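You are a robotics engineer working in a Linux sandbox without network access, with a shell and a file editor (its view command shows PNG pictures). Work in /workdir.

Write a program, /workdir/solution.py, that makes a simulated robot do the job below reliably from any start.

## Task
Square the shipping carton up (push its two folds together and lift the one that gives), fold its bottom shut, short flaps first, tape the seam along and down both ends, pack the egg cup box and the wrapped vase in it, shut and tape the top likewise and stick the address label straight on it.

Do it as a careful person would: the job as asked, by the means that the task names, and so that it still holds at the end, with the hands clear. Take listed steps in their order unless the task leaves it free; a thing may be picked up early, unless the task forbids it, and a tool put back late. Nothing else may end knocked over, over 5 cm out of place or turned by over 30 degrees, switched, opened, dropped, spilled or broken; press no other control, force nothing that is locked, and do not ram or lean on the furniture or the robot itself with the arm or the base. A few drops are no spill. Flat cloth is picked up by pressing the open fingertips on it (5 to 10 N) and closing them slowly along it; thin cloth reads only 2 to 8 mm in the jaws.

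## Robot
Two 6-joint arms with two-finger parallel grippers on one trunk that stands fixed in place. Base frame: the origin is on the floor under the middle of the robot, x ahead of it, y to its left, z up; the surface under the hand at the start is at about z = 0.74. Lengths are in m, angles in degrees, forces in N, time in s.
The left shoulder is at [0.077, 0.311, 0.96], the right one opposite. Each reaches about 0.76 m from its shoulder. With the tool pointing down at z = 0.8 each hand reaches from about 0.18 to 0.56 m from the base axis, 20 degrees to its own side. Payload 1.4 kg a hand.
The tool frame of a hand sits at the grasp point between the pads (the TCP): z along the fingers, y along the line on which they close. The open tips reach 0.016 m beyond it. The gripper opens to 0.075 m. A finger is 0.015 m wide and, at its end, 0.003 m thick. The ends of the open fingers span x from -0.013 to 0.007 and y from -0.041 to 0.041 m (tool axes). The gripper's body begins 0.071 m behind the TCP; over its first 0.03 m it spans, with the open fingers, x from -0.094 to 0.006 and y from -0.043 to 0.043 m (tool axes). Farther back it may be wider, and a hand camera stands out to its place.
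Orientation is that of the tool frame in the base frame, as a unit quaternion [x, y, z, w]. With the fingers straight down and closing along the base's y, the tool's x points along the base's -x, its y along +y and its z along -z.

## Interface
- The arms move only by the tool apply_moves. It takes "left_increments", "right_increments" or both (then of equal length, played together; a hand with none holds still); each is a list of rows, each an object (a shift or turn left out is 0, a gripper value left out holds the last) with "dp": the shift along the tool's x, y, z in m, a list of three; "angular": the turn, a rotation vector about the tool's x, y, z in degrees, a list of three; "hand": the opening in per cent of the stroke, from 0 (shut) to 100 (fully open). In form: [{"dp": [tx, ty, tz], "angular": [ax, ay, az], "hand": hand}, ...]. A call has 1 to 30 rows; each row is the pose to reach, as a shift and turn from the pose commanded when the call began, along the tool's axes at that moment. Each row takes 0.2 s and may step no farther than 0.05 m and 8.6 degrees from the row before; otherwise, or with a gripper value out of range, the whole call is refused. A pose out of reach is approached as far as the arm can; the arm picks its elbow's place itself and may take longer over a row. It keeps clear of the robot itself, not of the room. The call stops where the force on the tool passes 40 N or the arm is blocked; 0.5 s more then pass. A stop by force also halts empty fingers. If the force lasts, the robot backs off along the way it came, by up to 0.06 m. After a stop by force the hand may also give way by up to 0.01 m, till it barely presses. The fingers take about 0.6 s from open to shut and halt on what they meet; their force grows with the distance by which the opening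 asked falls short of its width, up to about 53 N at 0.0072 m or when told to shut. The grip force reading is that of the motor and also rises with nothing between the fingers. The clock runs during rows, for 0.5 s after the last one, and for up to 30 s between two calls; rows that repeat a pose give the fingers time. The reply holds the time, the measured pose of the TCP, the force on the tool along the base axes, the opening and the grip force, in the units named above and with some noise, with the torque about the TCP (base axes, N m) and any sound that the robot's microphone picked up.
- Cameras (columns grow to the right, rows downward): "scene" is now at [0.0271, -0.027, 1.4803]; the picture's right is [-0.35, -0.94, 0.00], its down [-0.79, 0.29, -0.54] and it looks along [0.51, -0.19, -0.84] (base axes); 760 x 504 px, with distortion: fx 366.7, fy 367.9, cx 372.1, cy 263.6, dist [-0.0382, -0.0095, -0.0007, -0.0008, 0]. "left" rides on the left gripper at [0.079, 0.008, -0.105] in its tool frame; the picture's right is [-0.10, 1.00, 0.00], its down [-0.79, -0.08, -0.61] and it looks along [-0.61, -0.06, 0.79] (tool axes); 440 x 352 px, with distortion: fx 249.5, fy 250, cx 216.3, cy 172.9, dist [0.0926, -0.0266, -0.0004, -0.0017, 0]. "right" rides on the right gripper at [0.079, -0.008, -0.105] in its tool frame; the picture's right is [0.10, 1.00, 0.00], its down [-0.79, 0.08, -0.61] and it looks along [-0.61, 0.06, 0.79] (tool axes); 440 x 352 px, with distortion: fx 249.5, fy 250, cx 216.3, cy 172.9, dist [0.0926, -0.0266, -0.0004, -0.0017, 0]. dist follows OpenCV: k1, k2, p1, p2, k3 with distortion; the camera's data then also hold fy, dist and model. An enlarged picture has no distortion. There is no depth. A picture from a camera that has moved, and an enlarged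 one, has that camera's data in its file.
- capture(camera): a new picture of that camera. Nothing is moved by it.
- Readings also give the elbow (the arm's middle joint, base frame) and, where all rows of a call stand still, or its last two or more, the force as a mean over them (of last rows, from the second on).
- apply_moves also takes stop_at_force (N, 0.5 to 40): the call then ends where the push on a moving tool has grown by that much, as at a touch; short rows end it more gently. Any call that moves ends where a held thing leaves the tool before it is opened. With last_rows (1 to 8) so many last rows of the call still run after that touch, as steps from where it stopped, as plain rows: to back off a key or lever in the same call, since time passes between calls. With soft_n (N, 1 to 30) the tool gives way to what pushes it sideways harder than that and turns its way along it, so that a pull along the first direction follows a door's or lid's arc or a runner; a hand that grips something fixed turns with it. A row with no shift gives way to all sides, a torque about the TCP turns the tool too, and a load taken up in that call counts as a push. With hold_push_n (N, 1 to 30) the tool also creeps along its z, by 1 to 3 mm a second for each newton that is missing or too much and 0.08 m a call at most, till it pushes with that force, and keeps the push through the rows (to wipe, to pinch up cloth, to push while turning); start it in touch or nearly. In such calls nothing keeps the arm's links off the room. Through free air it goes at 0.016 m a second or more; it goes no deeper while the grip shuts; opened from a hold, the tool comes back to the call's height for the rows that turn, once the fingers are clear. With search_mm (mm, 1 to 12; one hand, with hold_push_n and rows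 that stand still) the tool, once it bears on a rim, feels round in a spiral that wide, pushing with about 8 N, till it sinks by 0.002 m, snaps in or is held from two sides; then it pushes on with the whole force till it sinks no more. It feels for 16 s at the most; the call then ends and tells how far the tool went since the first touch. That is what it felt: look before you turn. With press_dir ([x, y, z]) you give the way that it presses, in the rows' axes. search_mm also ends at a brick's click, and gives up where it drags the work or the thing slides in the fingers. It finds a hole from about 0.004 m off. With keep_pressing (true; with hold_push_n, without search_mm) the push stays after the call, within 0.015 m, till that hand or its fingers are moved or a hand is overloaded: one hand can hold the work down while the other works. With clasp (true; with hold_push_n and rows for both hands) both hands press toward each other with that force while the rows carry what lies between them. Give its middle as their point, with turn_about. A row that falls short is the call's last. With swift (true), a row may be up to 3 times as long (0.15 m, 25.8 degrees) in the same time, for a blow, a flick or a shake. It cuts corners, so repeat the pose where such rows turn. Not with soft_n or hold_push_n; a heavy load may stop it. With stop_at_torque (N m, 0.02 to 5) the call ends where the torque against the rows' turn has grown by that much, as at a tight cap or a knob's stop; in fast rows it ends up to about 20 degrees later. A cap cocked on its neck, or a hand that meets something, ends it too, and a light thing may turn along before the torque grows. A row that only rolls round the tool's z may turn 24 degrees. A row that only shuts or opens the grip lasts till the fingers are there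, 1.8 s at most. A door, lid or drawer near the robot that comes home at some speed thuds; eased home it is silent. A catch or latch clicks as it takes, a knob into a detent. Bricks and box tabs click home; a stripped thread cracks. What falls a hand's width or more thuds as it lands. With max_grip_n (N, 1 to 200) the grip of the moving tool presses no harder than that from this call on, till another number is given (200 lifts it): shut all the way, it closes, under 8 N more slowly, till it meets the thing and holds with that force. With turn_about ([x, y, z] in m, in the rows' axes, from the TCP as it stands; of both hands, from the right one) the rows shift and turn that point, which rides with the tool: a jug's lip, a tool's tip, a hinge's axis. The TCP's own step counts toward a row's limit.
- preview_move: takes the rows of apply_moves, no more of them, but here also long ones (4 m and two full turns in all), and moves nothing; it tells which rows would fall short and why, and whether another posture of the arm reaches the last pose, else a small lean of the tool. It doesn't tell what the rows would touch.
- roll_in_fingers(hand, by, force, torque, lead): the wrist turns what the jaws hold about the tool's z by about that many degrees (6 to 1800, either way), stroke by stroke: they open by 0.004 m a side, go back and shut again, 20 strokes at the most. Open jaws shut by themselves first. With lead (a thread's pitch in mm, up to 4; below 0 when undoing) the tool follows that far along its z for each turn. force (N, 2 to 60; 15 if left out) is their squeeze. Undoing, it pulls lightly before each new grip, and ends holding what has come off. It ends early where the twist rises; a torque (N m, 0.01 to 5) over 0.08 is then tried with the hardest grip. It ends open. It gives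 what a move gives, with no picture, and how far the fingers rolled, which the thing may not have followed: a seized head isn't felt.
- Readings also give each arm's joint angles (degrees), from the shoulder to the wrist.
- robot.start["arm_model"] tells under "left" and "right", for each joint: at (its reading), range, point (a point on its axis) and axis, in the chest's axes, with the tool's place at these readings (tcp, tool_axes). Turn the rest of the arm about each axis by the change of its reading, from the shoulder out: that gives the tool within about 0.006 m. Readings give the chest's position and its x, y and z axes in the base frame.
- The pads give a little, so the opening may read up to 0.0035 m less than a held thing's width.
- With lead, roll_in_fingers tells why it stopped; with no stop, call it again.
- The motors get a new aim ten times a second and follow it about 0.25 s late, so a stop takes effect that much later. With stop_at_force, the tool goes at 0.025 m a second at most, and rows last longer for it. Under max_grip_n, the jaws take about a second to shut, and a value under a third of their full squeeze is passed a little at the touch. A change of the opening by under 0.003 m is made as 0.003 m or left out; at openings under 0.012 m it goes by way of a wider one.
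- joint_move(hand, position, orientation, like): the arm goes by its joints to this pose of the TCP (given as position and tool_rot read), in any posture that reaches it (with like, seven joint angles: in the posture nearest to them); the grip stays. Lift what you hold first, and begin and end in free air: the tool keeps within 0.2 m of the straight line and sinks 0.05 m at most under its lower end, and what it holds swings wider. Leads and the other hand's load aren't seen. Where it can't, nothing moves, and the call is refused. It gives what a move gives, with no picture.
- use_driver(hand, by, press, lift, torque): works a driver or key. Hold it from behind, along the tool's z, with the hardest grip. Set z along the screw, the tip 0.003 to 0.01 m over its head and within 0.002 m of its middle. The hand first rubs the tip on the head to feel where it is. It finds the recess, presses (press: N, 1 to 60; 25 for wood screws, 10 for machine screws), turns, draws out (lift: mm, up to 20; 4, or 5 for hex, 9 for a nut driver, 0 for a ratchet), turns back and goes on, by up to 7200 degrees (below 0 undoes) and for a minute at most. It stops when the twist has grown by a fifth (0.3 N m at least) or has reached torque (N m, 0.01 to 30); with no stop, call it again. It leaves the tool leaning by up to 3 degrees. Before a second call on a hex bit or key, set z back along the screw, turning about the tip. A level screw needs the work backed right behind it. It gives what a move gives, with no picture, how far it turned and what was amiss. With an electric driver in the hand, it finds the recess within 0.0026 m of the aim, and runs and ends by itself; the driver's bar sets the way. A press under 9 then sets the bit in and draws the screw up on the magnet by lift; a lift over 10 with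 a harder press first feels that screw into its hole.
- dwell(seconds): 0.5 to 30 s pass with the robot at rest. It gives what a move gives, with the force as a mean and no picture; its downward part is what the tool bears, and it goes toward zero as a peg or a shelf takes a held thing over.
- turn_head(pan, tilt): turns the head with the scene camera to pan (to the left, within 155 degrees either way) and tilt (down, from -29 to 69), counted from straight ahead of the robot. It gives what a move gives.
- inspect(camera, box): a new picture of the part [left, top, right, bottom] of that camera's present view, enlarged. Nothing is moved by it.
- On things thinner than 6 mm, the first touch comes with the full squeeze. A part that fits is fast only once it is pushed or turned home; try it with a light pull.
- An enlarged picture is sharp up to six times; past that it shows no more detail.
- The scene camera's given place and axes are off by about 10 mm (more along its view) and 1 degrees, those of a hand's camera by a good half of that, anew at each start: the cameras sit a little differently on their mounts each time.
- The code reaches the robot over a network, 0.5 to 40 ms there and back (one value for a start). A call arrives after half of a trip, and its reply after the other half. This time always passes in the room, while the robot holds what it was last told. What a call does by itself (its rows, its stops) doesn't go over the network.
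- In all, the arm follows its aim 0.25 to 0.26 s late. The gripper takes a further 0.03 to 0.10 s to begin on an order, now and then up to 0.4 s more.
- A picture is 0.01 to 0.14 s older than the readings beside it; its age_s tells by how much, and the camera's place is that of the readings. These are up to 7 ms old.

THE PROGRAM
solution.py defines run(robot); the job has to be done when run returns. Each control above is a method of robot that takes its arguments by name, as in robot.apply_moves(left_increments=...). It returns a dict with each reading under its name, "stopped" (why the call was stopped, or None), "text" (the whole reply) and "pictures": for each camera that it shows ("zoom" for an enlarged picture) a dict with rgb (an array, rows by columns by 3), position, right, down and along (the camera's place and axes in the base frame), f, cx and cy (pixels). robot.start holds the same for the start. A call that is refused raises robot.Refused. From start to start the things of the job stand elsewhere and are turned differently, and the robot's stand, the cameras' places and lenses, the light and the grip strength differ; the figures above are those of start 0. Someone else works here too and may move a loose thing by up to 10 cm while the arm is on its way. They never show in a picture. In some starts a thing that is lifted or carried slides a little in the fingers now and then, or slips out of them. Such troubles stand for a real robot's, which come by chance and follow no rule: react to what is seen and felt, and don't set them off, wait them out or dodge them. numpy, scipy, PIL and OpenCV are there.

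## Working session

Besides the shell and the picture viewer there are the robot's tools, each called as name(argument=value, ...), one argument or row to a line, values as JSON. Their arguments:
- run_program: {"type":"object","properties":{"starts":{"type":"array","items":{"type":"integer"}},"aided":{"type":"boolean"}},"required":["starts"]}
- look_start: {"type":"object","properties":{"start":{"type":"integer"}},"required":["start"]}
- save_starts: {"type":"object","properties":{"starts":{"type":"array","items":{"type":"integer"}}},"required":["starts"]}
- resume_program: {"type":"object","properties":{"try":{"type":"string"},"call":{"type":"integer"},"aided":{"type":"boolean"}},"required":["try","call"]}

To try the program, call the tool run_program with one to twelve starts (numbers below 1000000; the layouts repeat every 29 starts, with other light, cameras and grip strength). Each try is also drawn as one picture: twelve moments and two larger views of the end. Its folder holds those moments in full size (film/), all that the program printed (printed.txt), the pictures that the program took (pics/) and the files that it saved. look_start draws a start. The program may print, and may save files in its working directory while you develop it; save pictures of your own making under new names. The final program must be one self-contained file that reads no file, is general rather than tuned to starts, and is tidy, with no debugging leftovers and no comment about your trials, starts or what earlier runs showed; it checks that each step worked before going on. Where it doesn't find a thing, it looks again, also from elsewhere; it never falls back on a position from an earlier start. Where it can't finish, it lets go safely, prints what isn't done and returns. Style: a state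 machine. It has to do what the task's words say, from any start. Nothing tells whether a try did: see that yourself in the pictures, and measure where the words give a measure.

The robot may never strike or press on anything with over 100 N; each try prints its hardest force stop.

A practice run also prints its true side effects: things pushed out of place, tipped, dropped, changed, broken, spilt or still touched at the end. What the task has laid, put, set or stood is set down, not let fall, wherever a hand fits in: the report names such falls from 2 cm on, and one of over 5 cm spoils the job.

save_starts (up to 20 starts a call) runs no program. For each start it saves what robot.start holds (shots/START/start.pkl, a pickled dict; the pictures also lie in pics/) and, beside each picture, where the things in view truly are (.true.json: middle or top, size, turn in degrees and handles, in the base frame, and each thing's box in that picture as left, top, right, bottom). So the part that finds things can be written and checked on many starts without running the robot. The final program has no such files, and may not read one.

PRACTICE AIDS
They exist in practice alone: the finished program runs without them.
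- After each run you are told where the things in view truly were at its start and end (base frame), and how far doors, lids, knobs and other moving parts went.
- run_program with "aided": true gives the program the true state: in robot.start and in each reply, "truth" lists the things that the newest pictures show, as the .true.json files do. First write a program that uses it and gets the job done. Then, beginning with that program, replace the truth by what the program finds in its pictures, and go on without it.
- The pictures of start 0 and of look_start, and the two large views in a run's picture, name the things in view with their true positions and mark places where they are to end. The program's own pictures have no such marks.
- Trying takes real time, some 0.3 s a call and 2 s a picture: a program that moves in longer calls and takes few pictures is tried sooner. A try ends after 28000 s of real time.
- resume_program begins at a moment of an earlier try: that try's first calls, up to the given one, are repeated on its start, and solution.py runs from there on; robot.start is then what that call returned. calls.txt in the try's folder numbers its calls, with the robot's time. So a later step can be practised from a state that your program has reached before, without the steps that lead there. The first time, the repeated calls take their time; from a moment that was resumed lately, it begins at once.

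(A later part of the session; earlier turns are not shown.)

```bash
cd /workdir; ls; wc -l dev/src/*.py; cat dev/cfg.json; cat dev/exp.py
```

```text
dev
pics
runs
shots
solution.py
start0
tmp
   103 dev/src/10_geometry.py
   202 dev/src/20_arm.py
   229 dev/src/30_rig.py
   167 dev/src/40_vision.py
   171 dev/src/45_things.py
   352 dev/src/48_eyes.py
   183 dev/src/50_wares.py
   178 dev/src/55_square.py
   130 dev/src/60_flaps.py
   337 dev/src/70_tape.py
    83 dev/src/80_label.py
   387 dev/src/90_job.py
  2522 total
{"snap":{"nudge_gun":["hand",0.4,"red tape gun"]},"script":"drag.py"}
"dev driver: checkpoints, trace, snapshots"
import sys, time, glob, traceback, json
import prog
from prog import *
from harness import *
CFG=json.load(open('/workdir/dev/cfg.json'))
def short(T):
    o=[]; g=lambda n:T.get('shipping carton '+n)
    for n,t in sorted(T.items()):
        if 'now' in t and ('left wall' in n or 'flap' in n and abs(t['now'])>4): o.append(''.join(w[0] for w in n.split()[2:4])+'=%d'%t['now'])
    t=T.get('shipping carton')
    if t: o.append('front %s %d/%d'%(np.round(t['centre'],3).tolist(),t['yaw'],t['tilt']))
    return ' '.join(o)
def true_box(T):
    l,r=(np.array(T[f'shipping carton {s} wall']['centre']) for s in('left','right')); return (l+r)/2,yaw_of(r-l)
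class Loose(pickle.Unpickler):
    def find_class(self,m,n):
        if n=='State': return lambda v:State(v) if v in [s.value for s in State] else State[CFG.get('was',{}).get(v,'FETCH')]
        return super().find_class(m,n)
def run(robot):
    px=Proxy(robot); job=None; tr=open('trace.txt','w',buffering=1); T=px.truth
    if robot.start.get('time_s',0)>0:
        key=(robot.start['time_s'],list(robot.start['left_position']))
        for f in sorted(glob.glob('/workdir/runs/*/ck*.state'),key=lambda f:(round(abs(float(f[:-6].split('_')[-1])-key[0]),1),-int(f[14:17])))[:6]:
            try: k,n,t,j=Loose(open(f,'rb')).load()
            except Exception: continue
            print(f[14:],key[0],np.subtract(k[1],key[1]))
            if np.allclose(k[1],key[1],atol=3e-3) and abs(k[0]-key[0])<3: job=j; px.n=n; T.update(t); job.rig.robot=px; break
        assert job
    else: job=Job(px)
    rig,eyes=job.rig,job.eyes
    if isinstance(rig.sounds,str): rig.sounds=collections.Counter(); job.to_do=list(Step)
    fresh=Job(px)
    for o,f in ((job,fresh),(rig,fresh.rig),(eyes,fresh.eyes),*zip(rig.arms,fresh.rig.arms)):
        for k,v in vars(f).items(): vars(o).setdefault(k,v)
    if eyes.grey is None and hasattr(eyes,'greys'): eyes.grey=eyes.greys['scene']
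    def snap(name,P=None,size=0.6):
        if P is None: P=np.array([0.43,0.04,0.85])
        if eyes.pan is None: return
        old=px.last; Eyes.look(eyes,P,size); cv2.imwrite(f's{px.n:03d}_{name}.png',px.last['pictures']['zoom']['rgb'][:,:,::-1])
    move=Rig.move
    def traced(self,*legs,**k):
        fr=[f for f in traceback.extract_stack()[:-1] if f.filename.endswith(('prog.py','<string>'))]; fr=[f for f in fr if f.filename=='<string>' or f.lineno>Path.row.__code__.co_firstlineno+20] or fr
        try: move(self,*legs,**k)
        finally:
            f=fr[-1]; s=f'{px.n} {f.name}:{f.lineno}'
            for a in rig.arms:
                gs=[leg[a] for leg in legs if a in leg]
                if gs:
                    at=gs[-1].at; s+=f" | {a.name[0]} {np.round(a.at(at),3).tolist()} d{np.round(-a.lag(at)*1000).astype(int).tolist()} r{angle_between(a.axes,a.wanted[1]):.0f} F{np.round(px.last.get(a.name+'_ft_force',0)).astype(int).tolist()} w{a.width*1000:.1f}"
            s=s.replace(', ',',')+(' ~'+px.last['heard'] if px.last.get('heard') else '')
            if f.name in CFG['snap']:
                c=CFG['snap'][f.name]; a=[a for a in rig.arms if any(a in leg for leg in legs)][-1]
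                snap(f'{f.name[:8]}{f.lineno}',a.position if c[0]=='hand' else np.array(c[0]),c[1]); s+=' :: '+short(T)+''.join(f" {n[:5]} {np.round(T[n]['centre'],3).tolist()} {T[n]['yaw']:.0f}/{T[n]['tilt']}" for n in c[2:] if n in T)
            print(s,file=tr)
    Rig.move=traced
    def watch(name,show):
        f=getattr(Eyes,name)
        def g(self,*a,**k):
            r=f(self,*a,**k)
            try: s=show(r) if r is not None else None
            except KeyError: s=''
            print(px.n,name,r is not None and hasattr(r,'point') and (np.round(r.point[:2],3).tolist(),round(r.yaw)),s,file=tr); return r
        setattr(Eyes,name,g)
    def err(n,p,yaw,per=360): t=T[n]; return f"err {((p-t['centre'])[:2]*1000).round().tolist()} {wrap(yaw-t['yaw'],per):.1f}"
    for n in('find_flat','find_tube'): watch(n,lambda r:f'angle {r.angle:.0f} '+err('shipping carton',r.at(0.1),r.yaw)+' '+short(T))
    for n in('find_item','item_under'): watch(n,lambda r:r.ware.name+' '+err(r.ware.name,r.point,r.yaw,180))
    watch('find_label',lambda r:err('address label',r.point,r.yaw-90)); watch('find_gun',lambda r:err('red tape gun',r.at(0.035,0.009),r.yaw+180))
    watch('find_box',lambda r:f'skew {r.skew:.0f} flaps {np.round(r.flaps).tolist()} '+(f"err {((r.point-true_box(T)[0])[:2]*1000).round().tolist()} {wrap(r.yaw-true_box(T)[1],180):.1f} "+short(T) if T else ''))
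    def true_held():
        t=T['red tape gun']; a=rig.right; h,c=(a.axes.T@(np.array(p)-a.position) for p in(t['handles'][0],t['centre'])); d=c-h
        sw=atan2(-d[2],d[0]); l=rot(Y,sw).T@h; return f"true out {l[0]+0.129:.3f} deep {h[2]+(l[0])*sin(sw):.3f} swing {sw:.0f}"
    watch('gun_in_hand',lambda r:str(np.round(r.values,3))+(true_held() if 'red tape gun' in T else ''))
    watch('label_in_hand',lambda r:str(np.round(r.values,4)))
    watch('stands_open',lambda r:str(r)); watch('tape_depth',lambda r:str(r))
    watch('measure_gun',lambda r:err('red tape gun',r.at(0.035,0.009),r.yaw+180))
    watch('measure_label',lambda r:err('address label',r.point,r.yaw-90))
    if CFG.get('script'):
        env=dict(globals(),**locals())
        try: exec(open('/workdir/dev/'+CFG['script']).read(),env)
        except Exception: print(''.join(traceback.format_exc().splitlines(True)[-7:]))
        return
    t0=time.time(); line=''
    try:
      while job.state is not State.DONE and job.tries()<CFG.get('visits',Job.VISITS)+(2 if job.state.name in('CLEAR','SQUARE','TAKE_GUN','TIDY') else 7 if job.state.name in('REACH_GUN',) else 0):
        name=job.state.name+('' if job.bottom_up else '2')
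        if name==CFG.get('stop') and line: break
        if line or not px.n:
          if px.n:
            rig.wait(0.5); rig.robot=None
            pickle.dump(((px.last['time_s'],list(px.last['left_position'])),px.n,T,job),open(f"ck{px.n:03d}_{name}_{px.last['time_s']:.1f}.state",'wb')); rig.robot=px
        print('==',name,px.n,file=tr); line+=f' {name}@{px.n}'
        job.step()
        if CFG.get('film'): snap(name,None,0.7)
    finally:
        print(line,'->',job.state.name,px.n,f'{time.time()-t0:.0f}s',short(T))
        if job.state is State.DONE:
            snap('end',job.box.at(up=0.08),0.35)
            try:
                c,y=true_box(T); l=T['address label']; print('label',((np.array(l['centre'])-c)@rot(Z,y)*1000).round(),round(wrap(l['yaw']+90-y,180)),[s.name for s in job.to_do])
            except KeyError as e: print('no truth',e)
        if CFG.get("away",0): px.turn_head(pan=150,tilt=-20); px.capture(camera='scene')
```

```bash
cd /workdir; cat dev/src/70_tape.py
```

```text
# ------------------------------------------------------------------------------- skills: taping

def lower_tip(width):
    return np.array([0, -width / 2, 0.016])


def at_handle(gun, tilt):
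    """The open hand across the gun's handle, its lower fingertip down by the table.

    It leans a little toward the roll, which rises as the handle turns flat in the jaws.
    """
    point = gun.at(HeldGun.OUT, 0.016 + 0.014 * sin(tilt), 0.013 - 0.014 * cos(tilt))
    return Goal(point, frame(sin(tilt) * gun.ey - cos(tilt) * Z, x=-gun.ex) @ rot(Y, 3.5), OPEN,
                at=lower_tip(OPEN))


def handle_tilt(arm, gun, room=5):
    """The least tilt at which the hand reaches the handle, or None.

    Up to 35 degrees, the handle turns flat in the jaws when it is lifted.
    """
    for tilt in range(31, 36):
        goal = at_handle(gun, tilt)
        if arm.room(goal.point, goal.axes, goal.at) >= room:
            return tilt
    return None


def check_gun(eyes, gun):
    """Make sure, with the camera of the hand above it, that the gun still lies there."""
    seen = eyes.measure_gun(gun, eyes.picture(eyes.rig.right))
    if not seen or not seen.near(gun, 0.025, 10):
        raise GunMoved("the tape gun is no longer there")


def drag_gun(rig, eyes, gun, far, turn):
    """Press a fingertip on the roll and draw the gun nearer; pressed off its middle, it turns as it comes.

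    A fingertip that gets no farther than the roll's knob would slip, so it is drawn aslant against the knob.
    """
    arm = rig.right
    roll = Placed(*gun.point[:2], yaw_of(gun.point - arm.base))
    across = np.clip((gun.at(*Gun.WEIGHT) - roll.point) @ roll.ey + turn / (7000 * far), -0.038, -0.01)
    spots = [(0.028, across), (0.02, min(across, -0.023)), (0.011, -0.024), (0.005, -0.024), (0, -0.024)]
    goal = arm.first_in_reach([Goal(roll.at(*spot, Gun.TOP), aim(roll.yaw, pitch, 90), at=TIP)
                               for spot in spots for pitch in range(50, 19, -5)], room=2)
    aslant = (goal.point - roll.point) @ roll.ex < 0.015
    way = -heading(roll.yaw - 40 * aslant)
    seat = 0.011 * roll.ey if aslant else 0.008 * way

    def tip(shift, up=0.0, press=0.0, pull=0.0):
        return {arm: Goal(goal.point + shift + up * (Z - roll.ex / 2), goal.axes, 0, pull * way - press * Z, TIP)}

    rig.fly(tip(0, 0.08))
    check_gun(eyes, gun)
    rig.move(tip(0, 0.025), speed=0.08)
    rig.settle(arm)
    rig.move(tip(0), tip(0, 0, 3), speed=0.04)
    end = seat + far * way
    rig.move(tip(seat, 0, 6, 2), tip(seat + 0.1 * far * way, 0, 7, 3.5), tip(end, 0, 7, 3.5),
             tip(end + 0.005 * way, 0, 3), speed=0.04)
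    rig.move(tip(end), tip(end, 0.08), speed=0.08)
    rig.rest(arm)


def nudge_gun(rig, eyes, gun, shift, turn):
    """Push the gun away with a fingertip: on the side of its roll, or on its handle to turn it."""
    arm = rig.right
    if turn > 20:
        way, far, spot = gun.ey, np.radians(turn) * 0.11, gun.at(0.13, 0.016, 0.032)
    else:
        roll = Placed(*gun.point[:2], yaw_of(shift))
        across = (gun.at(*Gun.WEIGHT) - roll.point) @ roll.ey + np.clip(0.006 - turn / 1500, -0.005, 0.025)
        way, far = roll.ex, min(norm(shift), 0.07)
        spot = roll.at(-np.sqrt(Gun.RADIUS ** 2 - across ** 2), across, 0.04)

    def tip(*alongs, up=0.0, push=0.0):
        return {arm: arm.first_in_reach([Goal(spot + along * way + up * Z, aim(yaw_of(spot - arm.base), pitch, 90),
                                              0, push * way, TIP)
                                         for along in alongs for pitch in range(60, 24, -5)], room=8)}

    rig.fly(tip(-0.04, up=0.09))
    check_gun(eyes, gun)
    rig.move(tip(-0.022), speed=0.08)
    rig.settle(arm)
    rig.move(tip(0), tip(0.005, push=1.5), tip(*np.linspace(far, 0, 6), push=1.5), speed=0.04)
    rig.move({arm: Goal(arm.aimed() - 0.02 * way)}, {arm: Goal(arm.aimed() - 0.05 * way + 0.09 * Z)}, speed=0.08)
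    rig.rest(arm)


def coax_gun(rig, eyes, gun):
    """Make one stroke that brings the gun nearer to a place where its handle is within reach."""
    outward = (gun.point - rig.right.base) * (1, 1, 0)
    askew = wrap(yaw_of(outward) - 97 - gun.yaw)
    if abs(askew) > 25 and norm(outward) < 0.6:
        nudge_gun(rig, eyes, gun, 0.07 * unit(outward), np.clip(askew, -35, 35))
        return
    for far in np.arange(0.02, 0.065, 0.01):
        turn = np.clip(askew, -280 * far, 100 * far)
        if handle_tilt(rig.right, Gun(*(gun.point - far * unit(outward))[:2], gun.yaw + turn), room=18):
            break
    drag_gun(rig, eyes, gun, far, turn)


def leave_handle(rig, gun):
    arm = rig.right
    point = np.maximum(arm.at(lower_tip(0.04)), (-1, -1, TABLE + 0.004))
    rig.move(*[{arm: Goal(point, width=width, at=lower_tip(width))} for width in (0.045, 0.055, 0.065, OPEN)],
             speed=0.03, max_grip_n=200)
    rig.move(*[{arm: Goal(arm.aimed() - back * gun.ey + up * Z)}
               for back, up in ((0.02, 0.012), (0.05, 0.085), (0.13, 0.18))], speed=0.1)
    rig.rest(arm)


def lift_gun(rig, eyes, gun):
    arm, goal = rig.right, at_handle(gun, handle_tilt(rig.right, gun))

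    def short_of(back, up):
        return {arm: Goal(goal.point - back * gun.ey + up * Z, goal.axes, OPEN, at=goal.at)}

    rig.fly({arm: Goal([0.5, -0.38, 0.98], aim(0, 45), OPEN)}, short_of(0.055, 0.09))
    check_gun(eyes, gun)
    rig.move(short_of(0.025, 0.022), speed=0.1)
    rig.settle(arm)
    rig.track(short_of(0.02, 0.008), short_of(0.009, 0.007), tries=2, within=0.003, speed=0.04)
    rig.move(short_of(0, 0.001), speed=0.03)
    rig.move(*[{arm: Goal(goal.point, width=width, push=-3 * Z, at=lower_tip(width))}
               for width in (0.066, 0.057, 0.048, 0.042)], speed=0.02)
    rig.jaws(arm, 0)
    if not 0.016 < arm.width < 0.048:
        leave_handle(rig, gun)
        raise Trouble("the fingers missed the tape gun's handle")
    start = arm.aimed()
    arm.relax()
    arm.carry(3.7, np.array([0.085, -0.018, 0.005]), Goal([0.46, -0.27, 1.15], aim(42, 0)))
    rig.go(arm, start + 0.07 * Z - 0.012 * gun.ey, speed=0.06)
    if arm.width > 0.03:
        rig.go(arm, start + 0.004 * Z, speed=0.04)
        arm.carry()
        leave_handle(rig, gun)
        raise Trouble("the tape gun's handle does not turn flat in the jaws")
    rig.go(arm, start + 0.15 * Z - 0.055 * gun.ey, speed=0.08)
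    rig.rest(arm)


def on_edge(held, place, tilt, angle):
    """The pose of the hand, tilted by `tilt`, when the gun stands by `angle` on the edge of its roll."""
    handle = held.axes.T @ -held.origin + (0, Gun.RADIUS, Gun.MIDDLE)
    return (place.at(0, -Gun.RADIUS) + rot(place.ex, angle) @ rot(Z, place.yaw) @ handle,
            rot(place.ex, tilt) @ rot(Z, place.yaw) @ held.axes.T)


def laying_tilt(arm, held, place):
    """The least tilt at which the hand can lay the gun here and open, or None."""
    for tilt in range(31, 47, 3):
        point, axes = on_edge(held, place, tilt, 0)
        if arm.room(point + 0.02 * place.ey, axes) >= 6:
            return tilt
    return None


def lay_gun(rig, held, place, tilt):
    """Stand the gun on the edge of its roll, let it sink onto its side and let go."""
    arm = rig.right

    def tilted(angle, up=0.0, back=0.0, **more):
        point, axes = on_edge(held, place, tilt, angle)
        point[2] = max(point[2], TABLE + Gun.MIDDLE - 0.004)
        return {arm: Goal(point - back * place.ey + up * Z, axes, **more)}

    rig.relax()
    rig.fly({arm: Goal([0.45, -0.3, 1.08], aim(30, 0))}, tilted(tilt, 0.1, 0.03))
    rig.settle(arm)
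    rig.move(tilted(tilt, 0.035), speed=0.06)
    rig.settle(arm)
    rig.move(tilted(tilt, 0.012), speed=0.03)
    arm.carry()
    arm.relax()
    rig.move(tilted(tilt, 0.005, push=Z), speed=0.03)
    rig.jaws(arm, 0, force=6)
    rig.move(tilted(tilt / 2, push=0.5 * Z), tilted(0), speed=0.03)
    leave_handle(rig, place)


class Taping:
    """Rolls tape up the carton's far end, along the seam and down the near end, feeling for the edges.

    The left hand holds the long flaps down, first ahead of the roller and then behind it.
    Each stage goes on from where the roller is, so that it can be taken up again after a stop.
    """

    RADIUS, START = 0.0125, -0.048

    def __init__(self, rig, box, held):
        self.rig, self.box, self.held = rig, box, held
        self.holding, self.top, self.whole = 0, None, True

    def roller(self, along, up, lean=0, ahead=0.0, down=0.0):
        """The roller's axle along the seam and above it, the gun leaning ahead and pushing.

        Down the near end the hand also pitches, which keeps the wrist off its stop.
        """
        box, more = self.box, np.clip(self.held.values[2] - 2, 0, 9)
        pitch = np.interp(up, (-0.075, -0.02, 0.005), (6 + more, more, 0)) * (along < 0)
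        return {self.rig.right: Goal(box.at(along, 0, box.high + 0.001 + up),
                                     aim(box.yaw + 90, pitch, -lean) @ self.held.swing.T,
                                     push=-ahead * box.ex - down * Z, at=self.held.roller)}

    def where(self):
        offset = self.rig.right.at(self.held.roller) - self.box.at(up=self.box.high + 0.001)
        return offset @ self.box.ex, offset[2]

    def roll(self, *legs, speed=0.03):
        self.rig.track(*legs, speed=speed, turn=20, bearing=True)

    def lay(self, pose, steps, rips):
        """Roll through the steps after the first, and over all again if too little tape is heard to unroll."""
        self.rig.heard("rip")
        for way in (steps[1:], [*steps[::-1], *steps[1:]]):
            self.roll(*[pose(step) for step in way], speed=0.04)
            rips -= self.rig.heard("rip")
            if rips <= 0:
                return True
        return False

    def hold(self, along, across, axes, width, force):
        rig, arm, point = self.rig, self.rig.left, self.box.at(along, across, self.box.high + 0.003)
        rig.go(arm, point + 0.075 * Z, axes, width, at=TIP)
        rig.track({arm: Goal(point + 0.04 * Z, at=TIP)})
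        rig.settle(arm)
        self.holding = force
        rig.move({arm: Goal(point + 0.015 * Z, at=TIP)}, {arm: Goal(point, push=-force * Z, at=TIP)}, speed=0.04)

    def braced(self, force):
        """The left hand holding the carton down and pushing it along the seam, against the roller."""
        return {self.rig.left: Goal(push=force * self.box.ex - self.holding * Z, at=TIP)}

    def hold_again(self):
        self.holding = min(self.holding, 9)
        self.rig.move(self.braced(0))

    def unhold(self):
        arm, self.holding = self.rig.left, 0
        self.rig.move({arm: Goal(at=TIP)}, {arm: Goal(arm.aimed() + 0.04 * Z)})
        arm.relax()

    def approach(self):
        self.hold(-0.05, 0, aim(self.box.yaw, 56), 0.045, 14)
        self.rig.move(self.roller(0.152, 0.01), by_joints=True)
        self.rig.settle(self.rig.right)

    def find_the_end(self):
        rig, wall = self.rig, LONG / 2 + 0.003 + self.RADIUS
        rig.track(self.roller(wall + 0.03, self.START), speed=0.08)
        rig.settle(rig.right)
        rig.move(self.roller(wall, self.START), self.roller(wall, self.START, 0, 4) | self.braced(2), speed=0.03)
        self.roll(self.roller(self.where()[0], self.START, 0, 5.5))
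        if abs(self.where()[0] - wall) > 0.025:
            raise Trouble("the roller does not find the carton's end")

    def up_the_end(self):
        wall, start = self.where()
        for up in (up for up in (-0.036, -0.024, *np.arange(-0.012, 0.05, 0.005)) if up > start):
            self.roll(self.roller(wall, up, 0, 5.5 if up < -0.01 else 4.5))
            if self.where()[0] < wall - 0.008:
                break
        along, up = wall - 0.033, max(self.where()[1], self.RADIUS)
        self.rig.right.relax()
        self.rig.move(self.roller(along, up) | self.braced(0), speed=0.05)
        self.rig.settle(self.rig.right, within=0.006)
        self.rig.move(self.roller(along, up, 0, 0, 3), self.roller(along, up, 0, 0, 7), speed=0.03)

    def along_the_seam(self):
        def pose(along):
            return self.roller(along, up, np.interp(along, (-0.083, 0.015), (50, 0)), 0, 7)

        box, (start, up) = self.box, self.where()
        if start > 0.04:
            self.whole &= self.lay(pose, (start + 0.008, 0.06, 0.037, 0.015), 1)
        self.unhold()
        self.rig.go(self.rig.left, box.at(0, 0.18, box.high + 0.06), aim(box.yaw - 40, 48), 0, at=TIP)
        if start > -0.05:
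            self.whole &= self.lay(pose, (0.03, -0.01, -0.035, -0.06, -0.083), 3)
        self.hold(0.035, 0.02, aim(box.yaw - 49, 49), 0, 9.5)

    def over_the_edge(self):
        rig = self.rig
        edge, top = self.where()
        rig.move(self.roller(edge, top, 55, 0, 4))
        for along in np.arange(edge - 0.006, -0.16, -0.006):
            self.roll(self.roller(along, top, 55, 0, 4))
            if self.where()[1] < top - 0.009:
                break
        along = self.where()[0] - 0.003
        rig.move(self.roller(along, top - 0.02, 55, 0, 2), self.roller(along, top - 0.028, 55, -1, 1),
                 self.roller(along, top - 0.028, 55, -4.5) | self.braced(-2.5), speed=0.03)
        if self.where()[1] > top - 0.02:
            raise Trouble("the roller does not get over the carton's edge")
        self.top = top - self.RADIUS

    def down_the_end(self):
        def pose(depth):
            return self.roller(along, self.top - depth, 56, -7)

        along = self.where()[0]
        self.rig.heard("snap")
        self.rig.move(pose(0.012) | self.braced(-3), speed=0.03)
        self.lay(pose, (0.008, 0.018, 0.03, 0.044), 1)
        for depth in (0.052, 0.059, 0.066):
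            self.roll(pose(depth))
            if self.rig.sounds["snap"]:
                break

    def cut(self):
        """Lean the gun back till its blade takes the tape."""
        rig, (along, up) = self.rig, self.where()
        rig.move(self.roller(along, up, 54, -5) | self.braced(-2.5))
        for lean in (50, 44, 38) if rig.heard("snap") else (50, 44, 38, 32, 26):
            self.roll(self.roller(along, up, lean, -5))
            if rig.heard("snap"):
                break

    def lift_off(self):
        """Take the gun off the carton, then the left hand, and carry the gun over it to its rest."""
        rig, (along, up) = self.rig, self.where()
        point = rig.right.at(self.held.roller)
        off = 0.04 * np.sign(along) * self.box.ex + 0.01 * Z if up < 0 else 0.04 * Z
        rig.right.relax()
        rig.move({rig.right: Goal(point, at=self.held.roller)} | self.braced(0),
                 {rig.right: Goal(point + off, at=self.held.roller)}, speed=0.04)
        self.unhold()
        rig.go(rig.left, rig.left.aimed() + 0.15 * Y + 0.04 * Z)
        rig.rest(rig.left)
        if along < 0:
            rig.move(self.roller(self.where()[0], 0.07, 20), speed=0.1)
        rig.rest(rig.right)
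```

```bash
cd /workdir; cat dev/src/90_job.py
```

```text
# ----------------------------------------------------------------------------- the state machine

class State(enum.Enum):
    SURVEY = "find the things"
    CLEAR = "move the wares out of the way"
    DRAW_IN = "draw the flat carton into place"
    OPEN_UP = "push the carton open"
    SQUARE = "square the carton"
    STAND_UP = "stand the carton up"
    FOLD_SHORT = "fold the short flaps"
    FOLD_LONG = "fold the long flaps"
    REACH_GUN = "get the tape gun within reach"
    TAKE_GUN = "take the tape gun"
    SET_GUN = "set the tape gun on the carton"
    TAPE_UP = "tape up the far end"
    TAPE_ALONG = "tape along the seam"
    TAPE_OVER = "tape over the near edge"
    TAPE_DOWN = "tape down the near end"
    CUT_TAPE = "cut the tape"
    CHECK_TAPE = "check the taped seam"
    LAY_GUN = "lay the tape gun down"
    TURN_OVER = "turn the carton over"
    FETCH = "pick up a ware"
    PACK = "pack a ware"
    TAKE_LABEL = "take the label"
    STICK_LABEL = "lay the label on the carton"
    RUB_LABEL = "press the label down"
    TIDY = "put the tape gun back"
    DONE = "finish"


class Step(enum.Enum):
    SQUARE = "squaring the carton up"
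    BOTTOM = "shutting and taping its bottom"
    PACK = "packing the wares"
    TOP = "shutting and taping its top"
    LABEL = "sticking the label on straight"
    TIDY = "putting the tape gun back"


class Job:
    """One method for each state: it looks, acts, checks the outcome and names the next state.

    The states from FOLD_SHORT to LAY_GUN are run twice, for the bottom and for the top.
    """

    VISITS = 12
    TIED_BY_TAPE = (State.TAPE_UP, State.TAPE_ALONG, State.TAPE_OVER, State.TAPE_DOWN, State.CUT_TAPE)
    AFTER_TROUBLE = {State.OPEN_UP: State.SQUARE, **dict.fromkeys((State.TAKE_GUN, *TIED_BY_TAPE), State.REACH_GUN)}
    PARKING = ((0.31, 0.58, 40), (0.42, 0.49, 40))
    TAPING_PLACE = Placed(0.445, -0.005, -24)

    def __init__(self, robot):
        self.rig = Rig(robot)
        self.eyes = Eyes(self.rig)
        self.state, self.visits, self.bottom_up = State.SURVEY, collections.Counter(), True
        self.to_do, self.parked, self.unpacked = list(Step), {}, []
        self.tube = self.box = self.grasp = self.taping = self.label_roll = None
        self.gun = self.gun_home = self.held = self.feeder_edge = self.trouble = None

    def tries(self):
        return self.visits[self.state, self.bottom_up]

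    def step(self):
        self.visits[self.state, self.bottom_up] += 1
        try:
            self.state, self.trouble = getattr(self, self.state.name.lower())(), None
        except Trouble as trouble:
            self.trouble = trouble
            print(f"Trouble while trying to {self.state.value}: {trouble}.")
            for _ in range(3):
                with contextlib.suppress(Trouble):
                    self.recover()
                    break

    def recover(self):
        """Get ready to try the state again; while tape ties the gun to the carton, stay on it."""
        self.rig.ease()
        if self.state in self.TIED_BY_TAPE and self.rig.right.weight:
            self.taping.hold_again()
            return
        self.state = self.AFTER_TROUBLE.get(self.state, self.state)
        self.rig.withdraw()

    def give_up(self):
        """Lay down what the hands carry and bring them clear."""
        rig = self.rig
        print(f"Could not {self.state.value}.")
        with contextlib.suppress(Trouble):
            if self.state in self.TIED_BY_TAPE:
                self.taping.lift_off()
            self.put_gun_down(homeward=True)
        with contextlib.suppress(Trouble):
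            if rig.left.weight:
                set_down(rig, self.grasp, self.parking_for(self.grasp.ware))
        with contextlib.suppress(Trouble):
            rig.ease()
            rig.withdraw()

    # Making room and squaring up

    def survey(self):
        rig, eyes = self.rig, self.eyes
        rig.aside()
        if not calibrate(rig, eyes, eyes.find_flat()) and self.tries() < 2:
            return State.SURVEY
        rig.aside()
        self.tube = eyes.find_flat()
        eyes.note_backdrop(self.tube)
        self.gun_home = eyes.find_gun()
        self.feeder_edge = eyes.find_label().feeder_corners()[:, 1].max()
        return State.CLEAR

    def parking_for(self, ware):
        return Item(ware, *self.PARKING[[*self.parked, ware].index(ware)])

    def pick_up(self, item):
        """Lift the item; if it lies too awkwardly for that, only slide it nearer and say no."""
        self.grasp = take_hold(self.rig, self.eyes, item)
        if self.grasp.firm:
            lift(self.rig, self.grasp)
        else:
            draw_nearer(self.rig)
        return self.grasp.firm

    def clear(self):
        rig, eyes = self.rig, self.eyes
        if not rig.left.weight:
            items = [seek(rig, eyes, ware) for ware in (EGG_BOX, VASE) if ware not in self.parked]
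            if not self.pick_up(min(items, key=lambda item: norm(item.point - rig.left.base))):
                return State.CLEAR
        place = self.parking_for(self.grasp.ware)
        set_down(rig, self.grasp, place)
        seen = eyes.item_under(rig.left, place) or seek(rig, eyes, place.ware)
        if norm(seen.point - place.point) > 0.03:
            raise Trouble(f"the {place.ware.name} is not where it was laid")
        self.parked[place.ware] = seen
        if len(self.parked) < 2:
            return State.CLEAR
        rig.rest()
        return State.DRAW_IN

    def draw_in(self):
        to = np.array([0.42, max(0.08, self.feeder_edge + 0.26), TABLE])
        for _ in range(8):
            self.tube = flat = self.eyes.find_flat()
            turn, far = wrap(-90 - flat.yaw), norm(to - flat.centre)
            if abs(turn) < 4 and far < 0.015:
                return State.OPEN_UP
            drag_flat(self.rig, flat, to, 0 if far > 0.04 and abs(turn) > 25 else np.clip(turn, -45, 45))
        return State.DRAW_IN

    def open_up(self):
        flat = self.tube
        self.tube = Tube(*flat.at(-0.014)[:2], flat.yaw, 55)
        pop_open(self.rig, flat, (0.008, 0.007, 0.009)[(self.tries() - 1) % 3])
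        return State.SQUARE

    def square(self):
        rig, eyes = self.rig, self.eyes
        self.tube = eyes.find_tube(self.tube)
        if self.tube.angle > 80:
            return State.STAND_UP
        if self.tube.angle < 25:
            return State.DRAW_IN
        to = Tube(self.tube.point[0], max(0.125, self.feeder_edge + 0.29), -90, self.tube.angle)
        if self.tube.point[1] > to.point[1] + 0.03:
            shove(rig, self.tube, to)
            self.tube = eyes.find_tube(to)
        set_square(rig, self.tube, 25)
        self.tube = Tube(*self.tube.at(-0.012)[:2], self.tube.yaw, 88)
        return State.SQUARE

    def stand_up(self):
        rig, eyes = self.rig, self.eyes
        self.box = Box(0.4, 0, -90, Box.ON_FLAPS, self.tube.angle - 90)
        if self.tries() == 1 or not eyes.measure_box(self.box):
            self.tube = eyes.find_tube(self.tube)
            stand_up(rig, self.tube, self.box)
        self.box = eyes.find_box(self.box)
        self.to_do.remove(Step.SQUARE)
        return State.FOLD_SHORT

    # Shutting and taping

    def bring(self, place, slide, *more):
        """Slide the standing carton to this place, unless it is there."""
        for _ in range(3):
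            self.box = self.eyes.find_box(self.box)
            if self.box.near(place, 0.018, 5):
                return
            before, self.box = self.box, self.box.changed(place)
            slide(self.rig, before, place, *more)
        self.box = self.eyes.find_box(self.box)

    def fold_short(self):
        self.bring(Placed(0.412, 0.005, -90), swivel)
        reached = fold_short_flaps(self.rig, self.box, 15)
        self.box = self.box.changed(flaps=(90, 90, 0, 0))
        return State.FOLD_LONG if reached > 125 else State.FOLD_SHORT

    def fold_long(self):
        if self.box.flaps[3] < 25:
            self.bring(self.TAPING_PLACE, swivel)
        else:
            self.bring(self.TAPING_PLACE, swing, 3)
        self.box = self.box.changed(flaps=(90, 90, 30, 30))
        short = fold_long_flaps(self.rig, self.box, 10)
        self.box = self.eyes.find_box(self.box.changed(flaps=(90, 90, 53, 53)))
        return State.REACH_GUN if short < 0.02 and min(self.box.flaps[2:]) > 35 else State.FOLD_LONG

    def look_at_gun(self):
        """Find the lying gun; where someone else has moved it, its home moves along."""
        self.rig.aside(self.rig.right)
        before, self.gun, home = self.gun, self.eyes.find_gun(), self.gun_home
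        if isinstance(self.trouble, GunMoved):
            self.gun_home = Gun(*(home.point + self.gun.point - before.point)[:2],
                                home.yaw + self.gun.yaw - before.yaw)
        self.rig.rest(self.rig.right)

    def reach_gun(self):
        if not self.rig.right.weight:
            self.look_at_gun()
            if not handle_tilt(self.rig.right, self.gun):
                coax_gun(self.rig, self.eyes, self.gun)
                return State.REACH_GUN
        return State.TAKE_GUN

    def take_gun(self):
        rig = self.rig
        if not rig.right.weight:
            self.held = HeldGun()
            lift_gun(rig, self.eyes, self.gun)
        self.held = self.eyes.gun_in_hand(rig.right, self.held) or self.held
        if not -12 < self.held.values[2] < 11.5 and self.tries() < 6:
            self.put_gun_down()
            return State.REACH_GUN
        return State.SET_GUN

    def put_gun_down(self, homeward=False):
        """Lay the gun where it was taken, or as near to its home as the hand can lay it."""
        arm = self.rig.right
        if arm.weight:
            self.held = self.eyes.gun_in_hand(arm, self.held) or self.held
            way = unit((arm.base - self.gun.point) * (1, 1, 0))
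            places = [self.gun.toward(self.gun_home, part / 5) for part in range(5, 0, -1) if homeward]
            places += [Gun(*(self.gun.point + far * way)[:2], self.gun.yaw) for far in np.arange(0, 0.1, 0.01)]
            place = next((place for place in places if laying_tilt(arm, self.held, place)), places[-1])
            lay_gun(self.rig, self.held, place, laying_tilt(arm, self.held, place) or 46)

    def set_gun(self):
        rig, eyes = self.rig, self.eyes
        if not rig.right.weight:
            return State.REACH_GUN
        self.box = eyes.find_box(self.box)
        if not self.box.near(self.TAPING_PLACE, 0.028, 8) and self.tries() < 4:
            self.put_gun_down()
            self.bring(self.TAPING_PLACE, swing, 3)
            return State.REACH_GUN
        self.taping = Taping(rig, self.box, self.held)
        self.taping.approach()
        self.held = self.taping.held = eyes.gun_in_hand(rig.right, self.held) or self.held
        self.taping.find_the_end()
        return State.TAPE_UP

    def tape_up(self):
        self.taping.up_the_end()
        return State.TAPE_ALONG

    def tape_along(self):
        self.taping.along_the_seam()
        return State.TAPE_OVER

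    def tape_over(self):
        self.taping.over_the_edge()
        return State.TAPE_DOWN

    def tape_down(self):
        self.taping.down_the_end()
        return State.CUT_TAPE

    def cut_tape(self):
        if not self.trouble:
            self.taping.cut()
        return State.CHECK_TAPE

    def check_tape(self):
        if not self.trouble:
            self.taping.lift_off()
        self.box = self.eyes.find_box(self.box.changed(flaps=(90, 90, 75, 75)))
        depth, enough = self.eyes.tape_depth(self.box), 0.05 if self.tries() == 1 else 0.032
        if min(self.box.flaps[2:]) < 72 or not self.taping.whole or depth < enough:
            return State.SET_GUN
        self.box = self.box.changed(flaps=(90, 90, 90, 90))
        self.to_do.remove(Step.BOTTOM if self.bottom_up else Step.TOP)
        return State.LAY_GUN

    def lay_gun(self):
        self.put_gun_down(homeward=not self.bottom_up)
        return State.TURN_OVER if self.bottom_up else State.TAKE_LABEL

    # Packing and finishing

    def turn_over(self):
        self.box = self.eyes.find_box(self.box)
        if self.eyes.stands_open(self.box):
            self.box, self.bottom_up = Box(*self.box.point[:2], self.box.yaw, Box.ON_BOTTOM), False
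            return State.FETCH
        self.bring(Placed(0.43, np.clip(self.feeder_edge + 0.305, 0.14, 0.165), 20), swing, 3)
        turn_over(self.rig, self.box)
        return State.TURN_OVER

    def fetch(self):
        rig, eyes = self.rig, self.eyes
        rig.rest(rig.left)
        self.box = eyes.find_box(self.box)
        self.unpacked = [ware for ware in self.parked if not eyes.shows_inside(ware, self.box)]
        if not self.unpacked:
            self.to_do.remove(Step.PACK)
            return State.FOLD_SHORT
        ware = self.unpacked[-1]
        item, self.parked[ware] = self.parked[ware] or seek(rig, eyes, ware), None
        return State.PACK if self.pick_up(item) else State.FETCH

    def pack(self):
        if self.rig.left.weight:
            self.box = self.eyes.find_box(self.box)
            lay_in(self.rig, self.grasp, self.box, -1 if len(self.unpacked) > 1 else 1)
        return State.FETCH

    def take_label(self):
        rig, eyes = self.rig, self.eyes
        self.bring(Placed(0.45, 0.02, 22), swing, 4.5)
        rig.aside(rig.right)
        label = eyes.find_label()
        rig.rest(rig.right)
        if norm(label.point - self.box.point) < 0.15:
            return State.RUB_LABEL
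        self.label_roll = peel_label(rig, eyes, label)
        return State.STICK_LABEL

    def label_place(self):
        return Label(*self.box.at(0, -0.017)[:2], self.box.yaw, self.box.high + 0.001)

    def stick_label(self):
        rig = self.rig
        rig.fly({rig.right: Goal([0.3, 0.02, 1.04], aim(70, 0, self.label_roll), at=TIP)})
        held = self.eyes.label_in_hand(rig.right, self.label_roll)
        if held:
            lay_label(rig, self.label_place(), held)
        rig.rest()
        return State.RUB_LABEL

    def rub_label(self):
        rig, eyes = self.rig, self.eyes
        self.box = eyes.find_box(self.box)
        label = eyes.measure_label(self.label_place())
        if not label:
            return State.TAKE_LABEL
        for along in (0.04, 0, -0.04):
            press_on(rig, label, along)
            let_up(rig)
        rig.rest(rig.left)
        if abs(wrap(label.yaw - self.box.yaw, 180)) < 8:
            self.to_do.remove(Step.LABEL)
        return State.TIDY

    def tidy(self):
        self.look_at_gun()
        shift, turn = self.gun_home.centre - self.gun.centre, wrap(self.gun_home.yaw - self.gun.yaw)
        if norm(shift) < 0.03 and abs(turn) <= 20:
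            self.to_do.remove(Step.TIDY)
            return State.DONE
        if turn < -20 or turn <= 20 and shift @ unit(self.gun.point - self.rig.right.base) < -0.01:
            drag_gun(self.rig, self.eyes, self.gun, 0.03, turn)
        else:
            nudge_gun(self.rig, self.eyes, self.gun, shift, turn)
        return State.TIDY


def run(robot):
    job = Job(robot)
    while job.state is not State.DONE and job.tries() < Job.VISITS:
        job.step()
    if job.state is not State.DONE:
        job.give_up()
    print(f"Not done: {', '.join(step.value for step in job.to_do)}." if job.to_do else "The job is done.")
```

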